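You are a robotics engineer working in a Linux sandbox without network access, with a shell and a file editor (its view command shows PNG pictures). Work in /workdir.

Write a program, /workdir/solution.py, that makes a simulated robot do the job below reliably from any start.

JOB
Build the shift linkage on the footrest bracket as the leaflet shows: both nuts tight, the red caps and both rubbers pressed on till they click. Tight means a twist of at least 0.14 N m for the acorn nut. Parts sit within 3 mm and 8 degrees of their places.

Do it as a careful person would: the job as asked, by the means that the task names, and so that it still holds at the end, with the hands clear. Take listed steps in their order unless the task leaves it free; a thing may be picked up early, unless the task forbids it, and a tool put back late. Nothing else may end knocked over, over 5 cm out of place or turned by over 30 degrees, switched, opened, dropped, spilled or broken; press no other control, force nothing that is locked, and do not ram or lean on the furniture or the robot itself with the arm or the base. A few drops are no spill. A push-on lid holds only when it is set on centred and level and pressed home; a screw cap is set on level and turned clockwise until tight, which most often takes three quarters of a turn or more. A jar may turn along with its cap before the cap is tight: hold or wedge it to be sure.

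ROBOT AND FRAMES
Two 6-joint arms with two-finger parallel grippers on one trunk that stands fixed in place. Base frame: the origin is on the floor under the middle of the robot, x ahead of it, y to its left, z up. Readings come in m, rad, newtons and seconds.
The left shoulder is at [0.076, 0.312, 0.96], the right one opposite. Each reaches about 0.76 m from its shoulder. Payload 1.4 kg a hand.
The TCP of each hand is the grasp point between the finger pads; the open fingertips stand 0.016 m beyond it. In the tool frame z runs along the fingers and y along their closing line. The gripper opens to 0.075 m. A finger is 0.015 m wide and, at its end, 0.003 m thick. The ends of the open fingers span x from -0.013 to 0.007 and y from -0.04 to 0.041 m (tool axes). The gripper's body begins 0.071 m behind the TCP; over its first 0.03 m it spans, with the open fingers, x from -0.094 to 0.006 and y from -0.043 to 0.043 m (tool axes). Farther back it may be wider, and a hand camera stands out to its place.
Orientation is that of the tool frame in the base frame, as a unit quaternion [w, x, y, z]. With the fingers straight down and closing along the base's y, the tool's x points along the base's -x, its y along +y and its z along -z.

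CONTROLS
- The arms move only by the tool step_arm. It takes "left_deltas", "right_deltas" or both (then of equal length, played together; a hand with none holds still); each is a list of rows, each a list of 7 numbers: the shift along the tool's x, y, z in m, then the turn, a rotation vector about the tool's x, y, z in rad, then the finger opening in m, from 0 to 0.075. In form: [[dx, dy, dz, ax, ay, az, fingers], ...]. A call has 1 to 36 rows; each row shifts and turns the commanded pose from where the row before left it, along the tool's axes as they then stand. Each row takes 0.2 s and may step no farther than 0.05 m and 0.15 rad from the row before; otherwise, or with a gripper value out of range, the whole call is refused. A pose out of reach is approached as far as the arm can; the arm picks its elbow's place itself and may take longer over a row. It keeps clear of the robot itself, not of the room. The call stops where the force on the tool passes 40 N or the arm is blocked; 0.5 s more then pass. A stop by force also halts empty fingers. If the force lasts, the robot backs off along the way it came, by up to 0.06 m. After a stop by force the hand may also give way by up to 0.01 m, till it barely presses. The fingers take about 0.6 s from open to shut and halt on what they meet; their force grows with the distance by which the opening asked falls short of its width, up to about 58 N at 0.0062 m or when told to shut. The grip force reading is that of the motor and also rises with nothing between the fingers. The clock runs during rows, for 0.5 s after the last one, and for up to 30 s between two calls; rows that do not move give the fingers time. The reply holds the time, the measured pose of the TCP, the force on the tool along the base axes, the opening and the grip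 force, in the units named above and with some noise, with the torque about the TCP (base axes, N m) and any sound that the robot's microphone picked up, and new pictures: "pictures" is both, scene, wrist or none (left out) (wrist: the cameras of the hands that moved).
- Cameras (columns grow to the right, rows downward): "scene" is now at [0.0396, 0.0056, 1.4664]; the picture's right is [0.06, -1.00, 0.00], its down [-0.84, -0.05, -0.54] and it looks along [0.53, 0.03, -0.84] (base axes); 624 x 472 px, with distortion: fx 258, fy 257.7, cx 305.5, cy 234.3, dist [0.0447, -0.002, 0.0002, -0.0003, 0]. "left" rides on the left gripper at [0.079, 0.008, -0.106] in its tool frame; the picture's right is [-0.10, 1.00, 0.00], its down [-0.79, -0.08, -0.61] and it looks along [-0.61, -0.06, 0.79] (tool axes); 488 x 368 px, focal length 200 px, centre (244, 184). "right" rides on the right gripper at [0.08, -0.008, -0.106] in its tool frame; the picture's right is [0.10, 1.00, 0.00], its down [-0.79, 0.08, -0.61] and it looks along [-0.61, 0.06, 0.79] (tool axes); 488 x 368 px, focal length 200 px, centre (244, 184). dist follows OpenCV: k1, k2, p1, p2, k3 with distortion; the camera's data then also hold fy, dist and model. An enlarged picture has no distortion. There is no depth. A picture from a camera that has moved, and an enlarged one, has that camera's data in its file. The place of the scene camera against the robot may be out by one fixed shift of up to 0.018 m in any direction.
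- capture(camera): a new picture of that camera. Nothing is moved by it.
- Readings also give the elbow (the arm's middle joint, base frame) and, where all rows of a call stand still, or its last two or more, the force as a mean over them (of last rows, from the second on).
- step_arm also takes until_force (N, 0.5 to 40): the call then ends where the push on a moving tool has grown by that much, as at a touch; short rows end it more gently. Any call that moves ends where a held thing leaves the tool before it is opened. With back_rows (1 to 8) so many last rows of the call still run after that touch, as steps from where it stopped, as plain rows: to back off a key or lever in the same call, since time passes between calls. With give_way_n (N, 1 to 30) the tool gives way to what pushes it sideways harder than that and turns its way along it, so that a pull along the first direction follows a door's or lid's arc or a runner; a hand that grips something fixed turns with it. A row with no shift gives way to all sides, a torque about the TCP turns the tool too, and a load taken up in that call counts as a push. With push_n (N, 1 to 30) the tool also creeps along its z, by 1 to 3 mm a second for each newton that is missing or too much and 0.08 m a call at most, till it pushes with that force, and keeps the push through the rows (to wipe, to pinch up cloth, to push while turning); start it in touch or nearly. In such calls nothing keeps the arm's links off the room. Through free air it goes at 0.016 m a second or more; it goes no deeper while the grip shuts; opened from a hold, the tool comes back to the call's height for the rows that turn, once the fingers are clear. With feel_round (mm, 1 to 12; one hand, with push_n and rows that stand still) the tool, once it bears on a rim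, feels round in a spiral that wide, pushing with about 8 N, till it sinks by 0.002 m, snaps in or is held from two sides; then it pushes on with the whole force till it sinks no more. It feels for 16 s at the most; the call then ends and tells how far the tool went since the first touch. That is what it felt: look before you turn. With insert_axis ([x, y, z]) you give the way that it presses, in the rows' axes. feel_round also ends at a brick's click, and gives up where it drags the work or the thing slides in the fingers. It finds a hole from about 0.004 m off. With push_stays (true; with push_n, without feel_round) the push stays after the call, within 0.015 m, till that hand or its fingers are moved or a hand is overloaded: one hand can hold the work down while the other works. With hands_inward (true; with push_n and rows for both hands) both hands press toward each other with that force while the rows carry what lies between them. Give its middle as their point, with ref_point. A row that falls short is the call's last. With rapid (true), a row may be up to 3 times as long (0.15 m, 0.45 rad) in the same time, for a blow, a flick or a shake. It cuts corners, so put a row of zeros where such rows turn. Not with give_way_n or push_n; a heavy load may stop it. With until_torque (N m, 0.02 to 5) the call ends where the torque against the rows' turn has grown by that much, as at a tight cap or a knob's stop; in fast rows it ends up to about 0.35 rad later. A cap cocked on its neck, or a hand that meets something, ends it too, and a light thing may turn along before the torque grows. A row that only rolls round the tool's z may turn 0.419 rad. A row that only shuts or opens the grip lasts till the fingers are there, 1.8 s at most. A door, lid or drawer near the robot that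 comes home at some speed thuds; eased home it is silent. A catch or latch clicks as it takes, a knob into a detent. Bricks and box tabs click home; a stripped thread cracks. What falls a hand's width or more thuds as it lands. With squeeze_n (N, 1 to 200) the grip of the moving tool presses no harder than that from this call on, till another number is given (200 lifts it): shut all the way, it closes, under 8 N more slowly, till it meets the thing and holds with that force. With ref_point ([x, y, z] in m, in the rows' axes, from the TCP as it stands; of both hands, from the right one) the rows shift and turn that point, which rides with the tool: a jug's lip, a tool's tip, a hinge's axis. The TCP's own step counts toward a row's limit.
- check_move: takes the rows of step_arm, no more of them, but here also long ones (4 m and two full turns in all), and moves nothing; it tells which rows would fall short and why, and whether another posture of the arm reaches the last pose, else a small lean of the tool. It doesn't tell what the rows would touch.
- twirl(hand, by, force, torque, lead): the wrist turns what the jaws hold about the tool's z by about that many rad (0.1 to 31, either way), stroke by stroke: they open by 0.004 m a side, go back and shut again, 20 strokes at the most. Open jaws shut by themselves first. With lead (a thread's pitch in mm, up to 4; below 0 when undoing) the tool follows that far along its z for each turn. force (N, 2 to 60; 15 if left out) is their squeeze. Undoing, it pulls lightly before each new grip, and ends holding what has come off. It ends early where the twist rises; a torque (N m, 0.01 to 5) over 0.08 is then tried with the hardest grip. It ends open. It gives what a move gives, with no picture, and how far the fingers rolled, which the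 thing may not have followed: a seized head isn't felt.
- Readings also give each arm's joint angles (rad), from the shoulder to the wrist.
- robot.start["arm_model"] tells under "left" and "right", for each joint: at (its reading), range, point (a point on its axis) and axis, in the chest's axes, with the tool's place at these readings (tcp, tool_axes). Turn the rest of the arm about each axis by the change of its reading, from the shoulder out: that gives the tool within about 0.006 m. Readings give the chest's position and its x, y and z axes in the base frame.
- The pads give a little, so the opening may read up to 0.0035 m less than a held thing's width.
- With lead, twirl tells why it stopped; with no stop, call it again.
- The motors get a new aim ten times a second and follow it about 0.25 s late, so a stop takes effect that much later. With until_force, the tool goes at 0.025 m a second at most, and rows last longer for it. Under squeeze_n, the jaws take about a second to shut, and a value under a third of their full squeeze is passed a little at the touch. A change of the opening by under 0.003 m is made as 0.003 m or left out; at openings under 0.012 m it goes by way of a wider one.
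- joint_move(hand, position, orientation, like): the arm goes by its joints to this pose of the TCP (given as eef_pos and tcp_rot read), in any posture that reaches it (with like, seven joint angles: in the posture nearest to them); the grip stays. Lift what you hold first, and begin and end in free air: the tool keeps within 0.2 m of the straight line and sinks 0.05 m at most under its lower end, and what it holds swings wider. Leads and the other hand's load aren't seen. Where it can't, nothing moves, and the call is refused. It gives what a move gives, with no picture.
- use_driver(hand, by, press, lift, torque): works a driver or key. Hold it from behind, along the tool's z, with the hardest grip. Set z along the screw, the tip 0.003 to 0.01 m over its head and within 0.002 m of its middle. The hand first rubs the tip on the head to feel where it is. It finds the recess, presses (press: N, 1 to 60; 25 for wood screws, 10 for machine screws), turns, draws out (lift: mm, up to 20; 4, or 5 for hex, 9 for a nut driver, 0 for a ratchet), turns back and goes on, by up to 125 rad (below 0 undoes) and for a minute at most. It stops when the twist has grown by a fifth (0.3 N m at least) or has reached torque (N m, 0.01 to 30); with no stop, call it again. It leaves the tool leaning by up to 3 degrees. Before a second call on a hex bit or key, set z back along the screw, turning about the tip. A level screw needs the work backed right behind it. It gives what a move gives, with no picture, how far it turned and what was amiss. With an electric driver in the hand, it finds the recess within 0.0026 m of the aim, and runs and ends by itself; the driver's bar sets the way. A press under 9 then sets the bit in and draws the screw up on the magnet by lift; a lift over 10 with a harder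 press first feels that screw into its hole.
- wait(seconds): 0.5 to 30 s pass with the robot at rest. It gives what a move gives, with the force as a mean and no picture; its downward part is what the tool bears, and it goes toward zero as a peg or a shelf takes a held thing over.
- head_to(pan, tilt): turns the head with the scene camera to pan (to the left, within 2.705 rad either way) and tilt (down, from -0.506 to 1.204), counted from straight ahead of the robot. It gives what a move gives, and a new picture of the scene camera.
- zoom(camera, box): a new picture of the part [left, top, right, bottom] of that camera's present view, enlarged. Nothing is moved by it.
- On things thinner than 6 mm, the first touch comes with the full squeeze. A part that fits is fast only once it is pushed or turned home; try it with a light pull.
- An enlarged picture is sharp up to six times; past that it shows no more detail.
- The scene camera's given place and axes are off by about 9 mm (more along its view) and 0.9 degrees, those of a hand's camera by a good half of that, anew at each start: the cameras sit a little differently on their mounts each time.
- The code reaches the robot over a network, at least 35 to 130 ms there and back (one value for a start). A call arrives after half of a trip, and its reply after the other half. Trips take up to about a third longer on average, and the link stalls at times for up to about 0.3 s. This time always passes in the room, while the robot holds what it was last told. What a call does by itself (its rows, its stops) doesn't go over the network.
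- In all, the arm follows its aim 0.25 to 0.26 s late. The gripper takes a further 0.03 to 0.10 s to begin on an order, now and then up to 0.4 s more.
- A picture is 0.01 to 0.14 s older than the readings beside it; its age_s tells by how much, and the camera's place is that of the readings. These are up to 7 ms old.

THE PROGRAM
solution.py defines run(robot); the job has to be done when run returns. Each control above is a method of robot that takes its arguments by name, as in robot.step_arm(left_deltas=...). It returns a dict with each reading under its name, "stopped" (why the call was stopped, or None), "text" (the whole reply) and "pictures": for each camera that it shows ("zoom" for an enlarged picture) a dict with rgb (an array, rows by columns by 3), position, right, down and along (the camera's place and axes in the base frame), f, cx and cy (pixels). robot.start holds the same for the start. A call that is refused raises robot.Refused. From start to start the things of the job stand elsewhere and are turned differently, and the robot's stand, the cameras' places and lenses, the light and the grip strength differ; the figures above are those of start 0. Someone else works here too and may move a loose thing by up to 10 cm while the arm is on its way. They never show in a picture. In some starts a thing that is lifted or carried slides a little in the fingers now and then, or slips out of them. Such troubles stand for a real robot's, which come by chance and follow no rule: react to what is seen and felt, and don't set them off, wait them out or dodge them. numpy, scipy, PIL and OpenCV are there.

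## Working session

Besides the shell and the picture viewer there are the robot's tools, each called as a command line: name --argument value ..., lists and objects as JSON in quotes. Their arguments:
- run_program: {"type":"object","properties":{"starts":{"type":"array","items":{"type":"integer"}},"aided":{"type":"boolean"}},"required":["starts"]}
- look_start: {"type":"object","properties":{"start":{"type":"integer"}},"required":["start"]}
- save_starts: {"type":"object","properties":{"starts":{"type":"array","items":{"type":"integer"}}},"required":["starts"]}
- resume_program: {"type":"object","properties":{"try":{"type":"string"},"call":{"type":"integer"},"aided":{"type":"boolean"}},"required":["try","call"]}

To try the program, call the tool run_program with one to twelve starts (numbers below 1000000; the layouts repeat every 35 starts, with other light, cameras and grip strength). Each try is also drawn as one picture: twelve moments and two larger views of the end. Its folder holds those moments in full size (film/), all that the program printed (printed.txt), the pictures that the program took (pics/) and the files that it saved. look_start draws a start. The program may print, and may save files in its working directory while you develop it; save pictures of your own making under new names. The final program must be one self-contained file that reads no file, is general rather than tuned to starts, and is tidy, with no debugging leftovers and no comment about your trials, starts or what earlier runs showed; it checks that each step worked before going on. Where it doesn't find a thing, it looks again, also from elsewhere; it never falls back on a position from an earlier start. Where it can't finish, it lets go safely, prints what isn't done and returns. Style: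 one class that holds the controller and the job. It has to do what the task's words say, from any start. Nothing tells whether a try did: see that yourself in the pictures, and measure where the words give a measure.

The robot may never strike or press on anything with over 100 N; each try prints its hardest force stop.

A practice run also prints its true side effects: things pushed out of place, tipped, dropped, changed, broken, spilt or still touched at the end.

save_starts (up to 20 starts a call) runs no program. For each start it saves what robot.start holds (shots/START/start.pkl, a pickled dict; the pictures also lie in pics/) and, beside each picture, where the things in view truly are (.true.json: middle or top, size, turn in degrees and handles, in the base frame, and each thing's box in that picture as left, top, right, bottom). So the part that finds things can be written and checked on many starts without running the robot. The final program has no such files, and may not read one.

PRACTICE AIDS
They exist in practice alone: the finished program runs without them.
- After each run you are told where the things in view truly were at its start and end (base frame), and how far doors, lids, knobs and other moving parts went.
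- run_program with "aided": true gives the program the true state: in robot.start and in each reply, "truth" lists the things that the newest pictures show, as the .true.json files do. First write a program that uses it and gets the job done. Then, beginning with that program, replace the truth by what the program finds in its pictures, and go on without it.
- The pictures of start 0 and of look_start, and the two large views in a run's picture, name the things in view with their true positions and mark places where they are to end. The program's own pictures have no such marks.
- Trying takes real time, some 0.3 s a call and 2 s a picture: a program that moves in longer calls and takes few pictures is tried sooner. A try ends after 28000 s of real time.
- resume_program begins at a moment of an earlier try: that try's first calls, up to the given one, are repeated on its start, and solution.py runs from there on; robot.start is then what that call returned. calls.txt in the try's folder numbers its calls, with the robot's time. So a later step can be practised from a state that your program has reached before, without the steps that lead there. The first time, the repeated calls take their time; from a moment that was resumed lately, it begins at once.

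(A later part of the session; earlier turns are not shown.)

run_program --starts '[7,10,12]' --aided true

```text
start 7: the program ran to its end; ended at 370 s after 280 calls; force stops 0; side effects: none; picture: runs/043_start7/film.png
truly, at the start (base frame, m): pivot bushing middle [0.34, 0.27, 0.752], turned -90.0 degrees; shift lever middle [0.49, 0.349, 0.768], turned -96.0 degrees; thrust washer middle [0.34, 0.335, 0.759], turned -90.0 degrees; shift arm middle [0.353, -0.128, 0.76], turned -65.0 degrees; shift rod middle [0.535, 0.07, 0.764], turned -90.0 degrees; acorn nut middle [0.416, 0.253, 0.753], turned -90.0 degrees; acorn nut middle [0.433, -0.297, 0.749], turned 165.0 degrees; rod retaining cap middle [0.525, 0.242, 0.751], turned -63.0 degrees; rod retaining cap middle [0.343, -0.269, 0.747], turned 175.0 degrees; small toe rubber middle [0.428, -0.102, 0.754], turned 13.0 degrees; large foot peg rubber middle [0.524, -0.205, 0.76], turned 62.0 degrees; footrest bracket middle [0.415, 0.08, 0.797], turned -90.0 degrees; blue job tray middle [0.44, 0.08, 0.746], turned -90.0 degrees; washer rest middle [0.34, 0.335, 0.751], turned -90.0 degrees; rod rest middle [0.535, 0.07, 0.752], turned -90.0 degrees; adjuster nut middle [0.386, -0.38, 0.752], turned -90.0 degrees
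truly, at the end (base frame, m): pivot bushing middle [0.283, 0.288, 0.756], turned 46.0 degrees; shift lever middle [0.503, 0.328, 0.768], turned 100.0 degrees; thrust washer middle [0.352, 0.335, 0.759], turned -84.0 degrees; shift arm middle [0.375, -0.123, 0.757], turned -93.0 degrees; shift rod middle [0.562, 0.071, 0.752], turned -92.0 degrees; acorn nut middle [0.351, 0.252, 0.753], turned -88.0 degrees; acorn nut middle [0.319, -0.126, 0.753], turned 84.0 degrees; rod retaining cap middle [0.378, 0.333, 0.751], turned 47.0 degrees; rod retaining cap middle [0.319, -0.238, 0.751], turned -66.0 degrees; small toe rubber middle [0.428, -0.102, 0.754], turned 13.0 degrees; large foot peg rubber middle [0.524, -0.205, 0.76], turned 62.0 degrees; lock spring middle [0.387, -0.46, 0.756], turned -90.0 degrees; washer rest middle [0.34, 0.335, 0.751], turned -90.0 degrees; adjuster nut middle [0.386, -0.38, 0.752], turned -90.0 degrees; release parts board middle [0.423, -0.45, 0.75], turned -90.0 degrees; outer release ramp middle [0.443, -0.505, 0.752], turned -90.0 degrees
76 dropped rod [131.7 -6.7 41.1] 0
102 dropped washer [-65.5 255.4 39.0] 0
126 dropped cap [-85.0 -270.0 52.3] 80
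151 dropped cap [-20.0 260.0 52.3] 80
174 dropped bushing [-85.0 190.0 58.7] 80
197 dropped lever [50.0 260.0 110.3] 80
228 dropped arm [-20.0 -200.0 71.3] 80
236 nut the nut is not where it was seen
271 dropped nut [-85.0 -200.0 54.3] 80
280 bus[-132.0 208.0 12.0]t50 lev[88.0 248.0 24.0]t0 was[-63.0 255.0 15.0]t0 arm[-40.0 -203.0 13.0]t90 rod[147.0 -9.0 8.0]t35 nut[-64.0 172.0 9.0]t0 nut[-96.0 -206.0 9.0]t90 cap[-37.0 253.0 7.0]t180 cap[-96.0 -318.0 7.0]t90 toe[13.0 -182.0 10.0]t90 peg[109.0 -285.0 16.0]t90
358s real 54s cpu

start 10: the program ran to its end; ended at 358 s after 285 calls; force stops 0; side effects: none; picture: runs/043_start10/film.png
truly, at the start (base frame, m): pivot bushing middle [0.496, 0.425, 0.748], turned 123.0 degrees; shift lever middle [0.512, 0.321, 0.768], turned -105.0 degrees; thrust washer middle [0.39, 0.335, 0.759], turned -90.0 degrees; shift arm middle [0.384, -0.112, 0.76], turned -98.0 degrees; shift rod middle [0.585, 0.07, 0.764], turned -90.0 degrees; acorn nut middle [0.426, 0.243, 0.753], turned -101.0 degrees; acorn nut middle [0.423, -0.316, 0.749], turned 74.0 degrees; rod retaining cap middle [0.614, 0.332, 0.751], turned 25.0 degrees; rod retaining cap middle [0.432, -0.166, 0.751], turned -95.0 degrees; small toe rubber middle [0.513, -0.151, 0.754], turned 126.0 degrees; large foot peg rubber middle [0.568, -0.188, 0.76], turned -177.0 degrees; footrest bracket middle [0.465, 0.08, 0.797], turned -90.0 degrees; washer rest middle [0.39, 0.335, 0.751], turned -90.0 degrees; blue job tray middle [0.49, 0.08, 0.746], turned -90.0 degrees; lock spring middle [0.437, -0.46, 0.756], turned -90.0 degrees; adjuster nut middle [0.436, -0.38, 0.752], turned -90.0 degrees
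truly, at the end (base frame, m): pivot bushing middle [0.383, 0.281, 0.752], turned -111.0 degrees; shift lever middle [0.496, 0.329, 0.768], turned 99.0 degrees; thrust washer middle [0.399, 0.336, 0.752], turned -48.0 degrees; shift arm middle [0.423, -0.106, 0.757], turned -123.0 degrees; shift rod middle [0.611, 0.073, 0.752], turned -90.0 degrees; acorn nut middle [0.426, 0.243, 0.753], turned -101.0 degrees; acorn nut middle [0.377, -0.147, 0.753], turned 32.0 degrees; rod retaining cap middle [0.506, 0.285, 0.751], turned 31.0 degrees; rod retaining cap middle [0.412, -0.191, 0.751], turned 86.0 degrees; small toe rubber middle [0.513, -0.151, 0.754], turned 126.0 degrees; large foot peg rubber middle [0.568, -0.188, 0.76], turned -177.0 degrees; lock spring middle [0.437, -0.46, 0.756], turned -90.0 degrees; washer rest middle [0.375, 0.332, 0.751], turned -83.0 degrees; adjuster nut middle [0.436, -0.38, 0.752], turned -90.0 degrees; release parts board middle [0.473, -0.45, 0.75], turned -90.0 degrees; outer release ramp middle [0.493, -0.505, 0.752], turned -90.0 degrees
76 dropped rod [131.6 -6.7 41.0] 0
98 dropped washer [-65.2 255.5 39.0] 0
122 dropped cap [-20.0 -270.0 52.3] 80
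146 dropped cap [50.0 190.0 52.3] 80
176 dropped bushing [-85.0 190.0 58.7] 80
199 dropped lever [-20.0 260.0 110.3] 80
229 dropped arm [-20.0 -200.0 71.3] 80
230 no plan nut
276 dropped nut [-85.0 -270.0 54.3] 80
285 bus[-82.0 201.0 8.0]t0 lev[31.0 249.0 24.0]t0 was[-66.0 256.0 8.0]t33 arm[-42.0 -186.0 13.0]t90 rod[146.0 -7.0 8.0]t31 nut[-39.0 163.0 9.0]t0 nut[-88.0 -227.0 9.0]t90 cap[41.0 205.0 7.0]t88 cap[-53.0 -271.0 7.0]t88 toe[48.0 -231.0 10.0]t90 peg[103.0 -268.0 16.0]t90
352s real 51s cpu

start 12: the program ran to its end; ended at 508 s after 425 calls; force stops 0; side effects: none; picture: runs/043_start12/film.png
truly, at the start (base frame, m): pivot bushing middle [0.325, 0.397, 0.748], turned -38.0 degrees; shift lever middle [0.505, 0.411, 0.768], turned 125.0 degrees; thrust washer middle [0.39, 0.385, 0.759], turned -90.0 degrees; shift arm middle [0.497, -0.069, 0.76], turned 58.0 degrees; shift rod middle [0.585, 0.12, 0.764], turned -90.0 degrees; acorn nut middle [0.45, 0.32, 0.753], turned -90.0 degrees; acorn nut middle [0.457, -0.257, 0.749], turned -7.0 degrees; rod retaining cap middle [0.653, 0.346, 0.747], turned -125.0 degrees; rod retaining cap middle [0.512, -0.227, 0.747], turned 107.0 degrees; small toe rubber middle [0.616, -0.079, 0.755], turned 141.0 degrees; large foot peg rubber middle [0.479, -0.179, 0.76], turned 95.0 degrees; lock spring middle [0.437, -0.41, 0.756], turned -90.0 degrees; adjuster nut middle [0.436, -0.33, 0.752], turned -90.0 degrees; release parts board middle [0.473, -0.4, 0.75], turned -90.0 degrees; outer release ramp middle [0.493, -0.455, 0.752], turned -90.0 degrees; inner release ramp middle [0.497, -0.356, 0.752], turned 65.0 degrees
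truly, at the end (base frame, m): pivot bushing middle [0.325, 0.397, 0.748], turned -38.0 degrees; shift lever middle [0.502, 0.378, 0.768], turned 144.0 degrees; thrust washer middle [0.411, 0.383, 0.753], turned -63.0 degrees; shift arm middle [0.425, -0.086, 0.757], turned -60.0 degrees; shift rod middle [0.617, 0.123, 0.748], turned -86.0 degrees; acorn nut middle [0.449, 0.318, 0.753], turned -90.0 degrees; acorn nut middle [0.384, -0.099, 0.753], turned 180.0 degrees; rod retaining cap middle [0.409, 0.347, 0.751], turned -50.0 degrees; rod retaining cap middle [0.512, -0.227, 0.747], turned 107.0 degrees; small toe rubber middle [0.616, -0.079, 0.755], turned 141.0 degrees; large foot peg rubber middle [0.479, -0.179, 0.76], turned 95.0 degrees; washer rest middle [0.39, 0.385, 0.751], turned -90.0 degrees; lock spring middle [0.437, -0.41, 0.756], turned -90.0 degrees; outer release ramp middle [0.493, -0.455, 0.752], turned -90.0 degrees; adjuster nut middle [0.436, -0.33, 0.752], turned -90.0 degrees; release parts board middle [0.473, -0.4, 0.75], turned -90.0 degrees
83 dropped rod [128.4 -11.2 41.1] 0
105 dropped washer [-64.9 257.6 39.0] 0
116 cap the cap is not where it was seen
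159 dropped cap [-85.0 190.0 52.3] 80
263 bushing the fingers did not shut on the bushing
286 dropped lever [50.0 260.0 71.0] 80
324 dropped arm [-20.0 -200.0 71.3] 80
374 nut the left arm finds no free way
416 dropped nut [-85.0 -270.0 54.3] 80
425 bus[-140.0 267.0 4.0]t0 lev[37.0 248.0 24.0]t0 was[-54.0 253.0 9.0]t39 arm[-40.0 -216.0 13.0]t90 rod[152.0 -7.0 4.0]t180 nut[-16.0 188.0 9.0]t0 nut[-81.0 -229.0 9.0]t90 cap[-56.0 217.0 7.0]t88 cap[47.0 -357.0 3.0]t0 toe[151.0 -209.0 11.0]t90 peg[14.0 -309.0 16.0]t90
460s real 67s cpu
```

```bash
cd /workdir; ls; ls runs | tail -20; wc -l src/*; df -h . | tail -1; cat src/a_geom.py src/b_shape.py
```

```text
__pycache__
dev
mont.py
pics
runs
shots
solution.py
src
start0
tmp
038_start1
039_start1
040_start1
041_start0
041_start2
041_start3
041_start5
042_start10
042_start11
042_start2
042_start4
042_start5
042_start6
042_start8
042_start9
043_start10
043_start12
043_start7
old0
old1
  152 src/a_geom.py
  114 src/b_shape.py
  238 src/c_parts.py
  152 src/d_vision.py
  255 src/e_find.py
   81 src/f_arm.py
  192 src/g_plan.py
   46 src/h_steps.py
  645 src/i_ctrl.py
 1875 total
/dev/vda        252G  3.9G   78G   5% /
"""Builds the shift linkage on the footrest bracket with two arms and three cameras.

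Lengths are in mm and angles in rad. Poses are 4 x 4 matrices in the work frame, which has its
origin on the tray floor under the middle of the bracket, y along the bracket and z up.
"""
import re
from itertools import product
from types import SimpleNamespace as Record

import cv2
import numpy as np
from scipy.spatial.transform import Rotation

DEG = np.pi / 180
EX, EY, EZ = np.eye(3)
EYE = np.eye(4)
HANDS = ("left", "right")


# ---------------------------------------------------------------- rigid motions

def unit(v):
    return v / np.maximum(np.linalg.norm(v, axis=-1, keepdims=True), 1e-12)


def rot(vector):
    vector = np.array(vector, float)
    return Rotation.from_rotvec(vector.reshape(-1, 3)).as_matrix().reshape(*vector.shape, 3)


def rotvec(R):
    return Rotation.from_matrix(np.array(R).reshape(-1, 3, 3)).as_rotvec().reshape(R.shape[:-1])


def pose(p=(0, 0, 0), R=np.eye(3)):
    p = np.asarray(p, float)
    T = np.zeros((*np.broadcast_shapes(p.shape[:-1], R.shape[:-2]), 4, 4))
    T[..., :3, :3], T[..., :3, 3], T[..., 3, 3] = R, p, 1
    return T


def turn(axis, angle):
    return pose(R=rot(np.multiply.outer(angle, axis)))


def inv(T):
    R = np.swapaxes(T[..., :3, :3], -1, -2)
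    return pose(-(R @ T[..., :3, 3:])[..., 0], R)


def apply(T, points):
    points = np.asarray(points, float)
    shift = T[..., :3, 3] if points.ndim == 1 else T[..., None, :3, 3]
    return points @ np.swapaxes(T[..., :3, :3], -1, -2) + shift


def nudged(T, step):
    """T shifted, and turned about its own origin, by a step along the outer axes."""
    return pose(T[..., :3, 3] + step[..., :3], rot(step[..., 3:]) @ T[..., :3, :3])


def gap(A, B):
    """The step that nudges A into B."""
    R = B[..., :3, :3] @ np.swapaxes(A[..., :3, :3], -1, -2)
    return np.concatenate([B[..., :3, 3] - A[..., :3, 3], rotvec(R)], -1)


def raised(T, height):
    return pose(np.multiply.outer(height, EZ)) @ T


def wrap(angle, period=2 * np.pi):
    return (angle + period / 2) % period - period / 2


def angle_about(axis, a, b):
    def dot(u, v):
        return (u * v).sum(-1)
    return np.arctan2(dot(np.cross(a, b), axis), dot(a, b) - dot(a, axis) * dot(b, axis))


def heading(T):
    return np.arctan2(T[..., 1, 0], T[..., 0, 0])


def downward(yaw, lean=0.0):
    """Fingers down with the camera on the side opposite yaw; they lean toward yaw by lean."""
    return turn(EZ, yaw) @ turn(EY, np.pi - np.asarray(lean))


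# ---------------------------------------------------------------- arm kinematics

def make_chain(model, chest):
    used = [0, 1, 3, 4, 5, 6]
    points = (np.array(model["point"])[used] + chest) * 1000
    axes = unit(np.array(model["axis"])[used])
    axes[2] = axes[3] = axes[1]
    tool = pose((np.array(model["tcp"]) + chest) * 1000,
                Rotation.from_matrix(np.transpose(model["tool_axes"])).as_matrix())
    wrist = points[5] + axes[5] * ((points[4] - points[5]) @ axes[5])
    return Record(at=np.array(model["at"])[used], limits=np.array(model["range"])[used],
                  points=points, axes=axes, tool=tool, wrist=wrist)


def forward(chain, q):
    """Tool poses and Jacobians for joint angles."""
    T, axes, points = EYE, [], []
    for axis, point, angle in zip(chain.axes, chain.points, np.moveaxis(q - chain.at, -1, 0)):
        T = T @ pose(point) @ turn(axis, angle) @ pose(-point)
        axes.append(T[..., :3, :3] @ axis)
        points.append(apply(T, point))
    T = T @ chain.tool
    columns = [np.concatenate([np.cross(a, T[..., :3, 3] - p), a], -1) for a, p in zip(axes, points)]
    return T, np.stack(columns, -1)


def backward(chain, T):
    """Joint angles for tool poses; the elbow's is NaN where the arm is too short."""
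    p, a = chain.points, chain.axes
    out = unit(np.cross(a[1], EZ))
    out *= np.sign(out @ (chain.wrist - p[0]))
    up = np.cross(a[1], out)

    def flat(v):
        return v @ out + 1j * (v @ up)

    M = T @ inv(chain.tool)
    swing = angle_about(a[0], out, apply(M, chain.wrist) - p[0])
    M = pose(p[0]) @ turn(a[0], -swing) @ pose(-p[0]) @ M
    roll_axis = M[..., :3, :3] @ a[5]
    bend_axis = unit(np.cross(a[1], roll_axis)) * np.sign(np.cross(a[1], a[5]) @ a[4])
    pitch = np.angle(flat(bend_axis) / flat(a[4]))
    reach = flat(apply(M, chain.wrist) - p[1]) - flat(chain.wrist - p[3]) * np.exp(1j * pitch)
    upper, fore = flat(p[2] - p[1]), flat(p[3] - p[2])
    with np.errstate(invalid="ignore"):
        fold = np.arccos((abs(reach) ** 2 - abs(upper) ** 2 - abs(fore) ** 2) / (2 * abs(upper * fore)))
    elbow = fold * np.sign(np.angle(fore / upper)) - np.angle(fore / upper)
    shoulder = np.angle(reach) - np.angle(upper + fore * np.exp(1j * elbow))
    R = rot(np.multiply.outer(pitch, a[1]))
    bend = angle_about(bend_axis, R @ a[5], roll_axis)
    roll = angle_about(roll_axis, bend_axis, M[..., :3, :3] @ a[4])
    q = chain.at + np.stack([swing, shoulder, elbow, pitch - shoulder - elbow, bend, roll], -1)
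    middle = chain.limits.mean(1)
    return middle + wrap(q - middle)


def joint_room(chain, q):
    """How far the nearest joint is from its limit."""
    room = np.minimum(q - chain.limits[:, 0], chain.limits[:, 1] - q)
    return np.nan_to_num(room, nan=-1.0).min(-1)


# ---------------------------------------------------------------- shapes

def circle(radius, at=(0, 0), corners=32, span=(0, 360)):
    angles = np.linspace(*span, corners, endpoint=span != (0, 360)) * DEG
    return np.c_[np.cos(angles), np.sin(angles)] * radius + at


def rectangle(length, width, at=(0, 0), radius=0):
    corners = np.array([[1, 1], [-1, 1], [-1, -1], [1, -1]]) * [length / 2 - radius, width / 2 - radius]
    if not radius:
        return corners + at
    return np.vstack([circle(radius, c + at, 6, (90 * k, 90 * k + 90)) for k, c in enumerate(corners)])


def solid(outline, low, high, top=None, at=EYE, rims="lh", bore=False, sides=True):
    """A convex outline drawn up from low to high. rims names the ends that show as edges."""
    count = len(outline)
    A = np.c_[outline, np.full(count, low)]
    B = np.c_[outline if top is None else top, np.full(count, high)]
    A2, B2, up = np.roll(A, -1, 0), np.roll(B, -1, 0), np.tile(EZ, (count, 1))
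    normals = unit(np.cross(A2 - A + B2 - B, B - A))
    before = np.roll(normals, 1, 0)
    edges = [np.zeros((0, 13))]
    if "l" in rims:
        edges.append(np.c_[A, A2, -up if bore else normals, -up, np.zeros(count)])
    if "h" in rims:
        edges.append(np.c_[B, B2, up if bore else normals, up, np.zeros(count)])
    if sides and not bore:
        edges.append(np.c_[A, B, normals, before, (normals * before).sum(1) > 0.85])
    edges, R = np.vstack(edges), at[:3, :3]
    faces = np.vstack([normals, -EZ, EZ]) @ R.T
    corners = apply(at, np.vstack([A, B]))
    middle = corners.mean(0)
    return Record(
        edges=np.c_[apply(at, edges[:, :3]), apply(at, edges[:, 3:6]),
                    edges[:, 6:9] @ R.T, edges[:, 9:12] @ R.T, edges[:, 12]],
        faces=faces, offsets=(faces * apply(at, np.vstack([A, A[0], B[0]]))).sum(1), bore=bore,
        corners=corners, middle=middle, radius=np.linalg.norm(corners - middle, axis=1).max())


def cylinder(radius, low, high, centre=(0, 0), top=None, corners=32, **options):
    top = None if top is None else circle(top, centre, corners)
    return solid(circle(radius, centre, corners), low, high, top, **options)


def dome(radius, low, high, centre=(0, 0), tiers=5):
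    """Half an ellipsoid; the seams between its tiers show only where they lie on its outline."""
    angles = np.linspace(0, 1.45, tiers + 1)
    radii, levels = radius * np.cos(angles), low + (high - low) * np.sin(angles)
    solids = [cylinder(radii[k], *levels[k:k + 2], centre, radii[k + 1], 24, rims="h") for k in range(tiers)]
    for lower, upper in zip(solids, solids[1:] + solids[-1:]):
        lower.edges[:24, 9:12], lower.edges[:24, 12] = upper.faces[:24], 1
    return solids


def stud(radius, low, high, centre, chamfer, top=None):
    return [cylinder(radius, low, high - chamfer, centre, corners=20, rims=""),
            cylinder(radius, high - chamfer, high, centre, top or radius - chamfer, 20, rims="h")]


def bar(length, half_width, height, direction):
    outline = np.vstack([[12, -half_width], circle(half_width, (length, 0), 9, (-90, 90)), [12, half_width]])
    return solid(outline, 0, height, at=turn(EZ, direction))


def make_shape(solids, like=None):
    """Solids together with points along their edges."""
    edges = np.vstack([s.edges for s in solids])
    owner = np.concatenate([np.full(len(s.edges), k) for k, s in enumerate(solids)])
    counts = np.maximum(1, np.linalg.norm(edges[:, 3:6] - edges[:, :3], axis=1).round()).astype(int)
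    index = np.repeat(np.arange(len(edges)), counts)
    share = np.concatenate([(np.arange(n) + 0.5) / n for n in counts])
    if like is not None:
        index, share = like.index, like.share
    edges, owner = edges[index], owner[index]
    points = edges[:, :3] + (edges[:, 3:6] - edges[:, :3]) * share[:, None]
    keep = np.ones(len(points), bool)
    for k, s in enumerate(solids):
        if not s.bore and like is None:
            depth = points @ s.faces.T - s.offsets
            buried = (depth < 0.05).all(1) & ((depth > -0.3).sum(1) <= 1)
            keep &= ~(buried & (owner != k) & ~np.array([o.bore for o in solids])[owner])
    edges = edges[keep]
    return Record(solids=[s for s in solids if not s.bore], points=points[keep], index=index[keep], share=share[keep],
                  along=unit(edges[:, 3:6] - edges[:, :3]), normals=(edges[:, 6:9], edges[:, 9:12]),
                  smooth=edges[:, 12] > 0)


def squashed(shape, direction, factor):
    stretch = np.eye(3) + (factor - 1) * np.outer(direction, direction)
    back = np.linalg.inv(stretch)
    solids = [Record(**{**vars(s), "faces": s.faces @ back}) for s in shape.solids]
    return Record(**{**vars(shape), "solids": solids, "points": shape.points @ stretch,
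                     "normals": [normals @ back for normals in shape.normals]})


def hidden(shape, eye, points, slack=0.15):
    """Which points the shape covers, seen from eye; a negative slack widens the shape."""
    rays = points - eye
    lengths = (rays * rays).sum(1)
    covered = np.zeros(len(points), bool)
    for s in shape.solids:
        share = np.clip(rays @ (s.middle - eye) / lengths, 0, 1)
        miss = eye + share[:, None] * rays - s.middle
        near = np.flatnonzero(((miss * miss).sum(1) < (s.radius + 2) ** 2) & ~covered)
        if len(near):
            speed = rays[near] @ s.faces.T
            with np.errstate(all="ignore"):
                meet = (s.offsets - slack - s.faces @ eye) / speed
            enter = np.maximum(np.where(speed < 0, meet, 0).max(1), 0)
            covered[near] = enter < np.minimum(np.where(speed >= 0, meet, 1).min(1), 1)
    return covered
```

```bash
cd /workdir; cat src/c_parts.py
```

```text
# ---------------------------------------------------------------- the station, the parts, the hand

PIVOT, SHAFT, POST = (-5, 40), (-5, -100), (20, 100)
CRANK = 45
TOE = (75, -30)
TRAY = (-125, 175, -330, 330)
MAT_LEVEL = -4
PERCHES = {"rod": (120, -10, 16), "washer": (-75, 255, 14)}


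def casting_outline(inset):
    return np.vstack([circle(21.31 - inset, SHAFT, 10, (181, 354)), circle(23.27 - inset, POST, 10, (-6, 148)),
                      [inset - 28.56, 44.49]])


def fixture_solids():
    return [
        solid(rectangle(109.41, 269.42), 1.57, 14),
        solid(casting_outline(0), 14, 21.52),
        solid(casting_outline(0), 21.52, 23.90, casting_outline(1.8), rims="", sides=False),
        *[cylinder(16.18, 23.90, 26, centre) for centre in (PIVOT, SHAFT, POST)],
        *[cylinder(7.02, 23.90, 27.06, (0, y), corners=6, rims="h", sides=False) for y in (-5, -55)],
        *stud(5.05, 26, 55.77, PIVOT, 0.98),
        solid(rectangle(12.12, 12.12, SHAFT), 26, 42.67, rims="h"),
        *stud(5.05, 42.67, 55.77, SHAFT, 0.98),
        *stud(8.85, 26, 106.57, POST, 4, top=6.25),
        solid(rectangle(35.03, 169.97, (120, -10)), 1.57, 8),
        *[solid(rectangle(25.78, 19.76, (120, y)), 8, 16.05, rims="h") for y in (60, -80)],
        solid(rectangle(39.91, 39.91, (-75, 255)), 1.57, 8)]


def rim_solids():
    solids = []
    for out, half, yaw in ((147.15, 310, 0), (147.15, 310, 180), (327.17, 130, 90), (327.17, 130, 270)):
        side = pose([25, 0, 5.02]) @ turn(EZ, yaw * DEG) @ pose([out, 0, 0])
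        solids += [cylinder(2.33, -half, half, corners=12, rims="", at=side @ turn(EX, np.pi / 2)),
                   solid(rectangle(1.6, 2 * half), -9, 0, at=side, rims="", sides=False)]
    return solids


def bushing_solids():
    return [cylinder(14, 0, 3.8), cylinder(8.95, 3.8, 15.8), cylinder(5.35, 0, 15.8, bore=True)]


def lever_solids():
    return [cylinder(17.9, 0, 11.9), cylinder(9.3, 0, 11.9, bore=True),
            bar(CRANK, 7.5, 11.5, np.pi), bar(np.hypot(*TOE), 7.5, 11.5, np.arctan2(*TOE[::-1])),
            *stud(3, 11.5, 27.7, (-CRANK, 0), 0.6), *stud(4.95, 11.5, 47.6, TOE, 2.5, top=3.4)]


def washer_solids():
    return [cylinder(13.9, 0, 2.9), cylinder(5.9, 0, 2.9, bore=True)]


def arm_solids():
    return [cylinder(15.95, 0, 18.5), solid(rectangle(12.5, 12.5), 0, 18.5, bore=True),
            bar(CRANK, 7.8, 15.5, np.pi), *stud(2.9, 15.5, 32.6, (-CRANK, 0), 0.6)]


def nut_solids():
    return [cylinder(10.95, 0, 10.6, corners=6), cylinder(10.95, 10.6, 10.8, top=10.3, corners=6, rims="h", sides=False),
            *dome(9.15, 10.8, 18.9)]


def rod_solids():
    ends = [(0, 70), (0, -70)]
    return [*[cylinder(8.9, 0, 8, end) for end in ends], *[cylinder(3.4, 0, 8, end, bore=True) for end in ends],
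            *[solid(rectangle(7.0, 16, (0, y)), 0.9, 7.1) for y in (54, -54)],
            cylinder(3.2, -46, 46, corners=16, at=pose([0, 0, 4]) @ turn(EX, np.pi / 2), rims="")]


def cap_solids():
    return [cylinder(7.5, 0, 11.7), cylinder(7.5, 11.7, 14, top=1, rims="")]


def rubber_solids(radius, core, bore, chamfer, ribs, neck, lip, length, crown):
    return [*[cylinder(radius, low, high, corners=24) for low, high in ribs],
            cylinder(chamfer, 0, ribs[0][0], top=radius, corners=24, rims="l"),
            cylinder(core, 1, neck, corners=24, rims=""), cylinder(bore, 0, 10, corners=24, rims="l", bore=True),
            cylinder(core, neck, lip, top=radius, corners=24, rims="h"),
            cylinder(radius, lip, length, top=crown, corners=24, rims="h")]


def peg_rubber_solids():
    ribs = [(1.7, 6.5)] + [(3.05 + 8.66 * k, 6.5 + 8.66 * k) for k in range(1, 9)]
    return rubber_solids(16.95, 15.65, 10.4, 16.1, ribs, 80, 85.2, 87.3, 13.9)


def toe_rubber_solids():
    ribs = [(1.35 + 7.75 * k, 4.5 + 7.75 * k) for k in range(5)]
    return rubber_solids(11, 9.75, 6.4, 10, ribs, 39.4, 41.1, 43.1, 8.1)


FINGER_LAYERS = [  # z, then the back in x and the inner and outer face in y; the front is at x = 6
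    (16, -4.74, 0, 2.37), (14, -6.67, 0, 3.05), (4, -16.16, 0, 4.84), (-8, -26.8, 0.63, 6.91),
    (-14, -32.2, 1.02, 8.7), (-22, -39.6, 1.52, 12.11), (-34, -50.12, 2.24, 17.15), (-44, -60.28, 2.86, 21.34)]


def finger_solids(side, opening=0):
    outlines = [np.array([[6, outer], [back, outer], [back, inner], [6, inner]])[::side] * [1, side]
                + [0, side * opening / 2] for _, back, inner, outer in FINGER_LAYERS]
    return [solid(outlines[k + 1], FINGER_LAYERS[k + 1][0], FINGER_LAYERS[k][0], outlines[k], rims="" if k else "h")
            for k in range(len(outlines) - 1)]


FIXTURES = make_shape(fixture_solids())
STATION = make_shape(fixture_solids() + rim_solids())
FINGERS = {side: make_shape(finger_solids(side)) for side in (1, -1)}
PALM = make_shape([solid(rectangle(100, 130, (-44, 0)), -200, -44)])


def hand_screens(opening):
    return [(FINGERS[side], pose([0, side * opening / 2, 0]), -0.7) for side in (1, -1)] + [(PALM, EYE, -0.7)]


def box_points(low, high, spacing):
    axes = [np.linspace(a, b, int(np.ceil((b - a) / spacing)) + 1) for a, b in zip(low, high)]
    points = np.array(list(product(*axes)))
    return points[(np.isclose(points, low) | np.isclose(points, high)).any(1)]


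BODY_POINTS = np.vstack([box_points((-100, -55, -100), (8, 55, -53), 24),
                         box_points((-80, -38, -240), (-8, 38, -120), 40),
                         apply(pose([79.5, 0, -106]) @ turn(EY, -0.66), box_points((-60, -21, -14), (13, 21, 13), 22))])


def finger_points():
    layers, points = np.array(FINGER_LAYERS)[::-1], []
    for z in (16, 11, 5, -2, -10, -19, -28, -37, -45):
        back, inner, outer = (np.interp(z, layers[:, 0], layers[:, k]) for k in (1, 2, 3))
        points += product(np.linspace(back, 6, int((6 - back) / (7 if z > -5 else 12)) + 2),
                          np.outer([-1, 1], [inner + 0.01, outer]).ravel(), [z])
    return np.array(points)


HAND_POINTS = np.vstack([finger_points(), BODY_POINTS])
HAND_MARGINS = np.digitize(-HAND_POINTS[:, 2], [5, 40])


def hand_points(opening):
    outward = np.sign(HAND_POINTS[:, 1:2]) * (HAND_POINTS[:, 2:] > -50) * EY
    return HAND_POINTS + np.multiply.outer(opening, outward) / 2


LEANS = (-20, -10, 0, 10, 20, 30, 38, 45)


def rest(width, tips, yaws=(0,), spots=((0, 0),), leans=LEANS, lying=EYE, rolls=(EYE,)):
    """A way in which a part stands or lies on level ground, with the grips that take it from there.

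    Of the fingertips' heights and their spots, the earlier ones are preferred.
    """
    grips, costs = [], []
    for (i, tip), (j, spot), yaw, lean, roll in product(enumerate(tips), enumerate(spots), yaws, leans, rolls):
        fingers = roll @ pose([*spot, tip + 0.8 * bool(lean)]) @ downward(yaw * DEG, lean * DEG)
        grips.append(inv(lying) @ fingers @ pose([-0.5 - 7 * np.sin(lean * DEG), 0, -16]))
        costs.append(0.5 * i + 0.3 * j + 2 * (1 + fingers[2, 2]))
    return Record(pose=lying, widths=np.full(len(grips), width), grips=np.array(grips), costs=np.array(costs))


def joined(a, b):
    """One rest with the grips of two; those of the second are a last resort."""
    return Record(pose=a.pose, widths=np.r_[a.widths, b.widths], grips=np.vstack([a.grips, b.grips]),
                  costs=np.r_[a.costs, b.costs + 1.5])


def on_side(axis_height, length):
    return pose([-length / 2, 0, axis_height]) @ turn(EY, np.pi / 2)


def both_ways(*yaws):
    return [yaw + half for yaw in yaws for half in (0, 180)]


ROUND = 24


def turns(count):
    return turn(EZ, np.arange(count) * 2 * np.pi / count)


def make_kind(solids, symmetry, squeeze, *rests, soft=0):
    """A kind of part; soft is the diameter of one that gives in a grip.

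    Grips in which the open hand would touch it are left out.
    """
    shape = make_shape(solids)
    for way in rests:
        way.lying = abs(way.pose[2, 2]) < 0.5
        way.turned = symmetry < ROUND or way.lying
        points = apply(way.grips, hand_points(way.widths + 10))
        free = np.all([(points @ s.faces.T - s.offsets > 2).any(-1)
                       | (np.linalg.norm(points - s.middle, axis=-1) > s.radius + 2) for s in shape.solids], (0, 2))
        way.grips, way.widths, way.costs = way.grips[free], way.widths[free], way.costs[free]
    return Record(shape=shape, symmetry=symmetry, squeeze=squeeze, rests=rests, soft=soft)


ROD_ROLLS = pose([0, 0, 4]) @ turn(EY, np.arange(-40, 41, 10) * DEG) @ pose([0, 0, -4])
KINDS = {
    "bushing": make_kind(bushing_solids(), ROUND, 30, rest(17.6, [8.5, 10.5, 6.5])),
    "lever": make_kind(lever_solids(), 1, 45, rest(35.7, [2.5, 5], both_ways(-40, -25, -10, 5, 20))),
    "washer": make_kind(washer_solids(), ROUND, 25, rest(27.6, [-2.5, 0.5], leans=(-10, 0, 10, 20))),
    "arm": make_kind(arm_solids(), 1, 45, rest(31.7, [5, 9], both_ways(-40, -20, 0, 20, 40))),
    "nut": make_kind(nut_solids(), 6, 30, rest(19, [3.5, 6])),
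    "rod": make_kind(rod_solids(), 2, 45, rest(6.2, [-2, 0.5], [-90], [(0, 0), (0, 18), (0, -18), (0, 34), (0, -34)],
                                               leans=(-10, 0, 10, 20, 30), rolls=ROD_ROLLS)),
    "cap": make_kind(cap_solids(), ROUND, 12, rest(14.9, [4, 6, 7.5])),
    "peg rubber": make_kind(peg_rubber_solids(), ROUND, 20,
                            rest(33, [4, 9, 12], both_ways(0), [(12, 0), (24, 0), (0, 0)], (-30, *LEANS), on_side(16.3, 87)),
                            rest(33, [58]), soft=33.9),
    "toe rubber": make_kind(toe_rubber_solids(), ROUND, 15,
                            joined(rest(21, [2, 5], both_ways(0), [(3, 0), (9, 0)], (-30, *LEANS), on_side(10.5, 43)),
                                   rest(43, [2, 6, 9], both_ways(90), lying=on_side(10.5, 43))),
                            rest(21, [22]), soft=22),
}


def make_part(kind, T, way=None):
    """A part; score and merit tell how well the hand's and the head's camera last saw it there."""
    return Record(kind=kind, shape=KINDS[kind].shape, pose=T, way=way, score=0.0, merit=0.0, trust=0.0,
                  doubt=None, astray=None, fast=False)


def shape_in_grip(part, width):
    kind = KINDS[part.kind]
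    return squashed(kind.shape, part.pose[1, :3], width / kind.soft) if width < kind.soft else kind.shape


def mouth(part, T):
    """Where the part's hole opens, in the tool frame that T leads to; of the rod's eyes, the one by the camera."""
    ends = [[0, 70, 4], [0, -70, 4]] if part.kind == "rod" else [[0, 0, 4]]
    return max(apply(T @ part.pose, ends), key=lambda point: point[0])


def ground_level(x, y):
    return 0 if TRAY[0] < x < TRAY[1] and TRAY[2] < y < TRAY[3] else MAT_LEVEL
```

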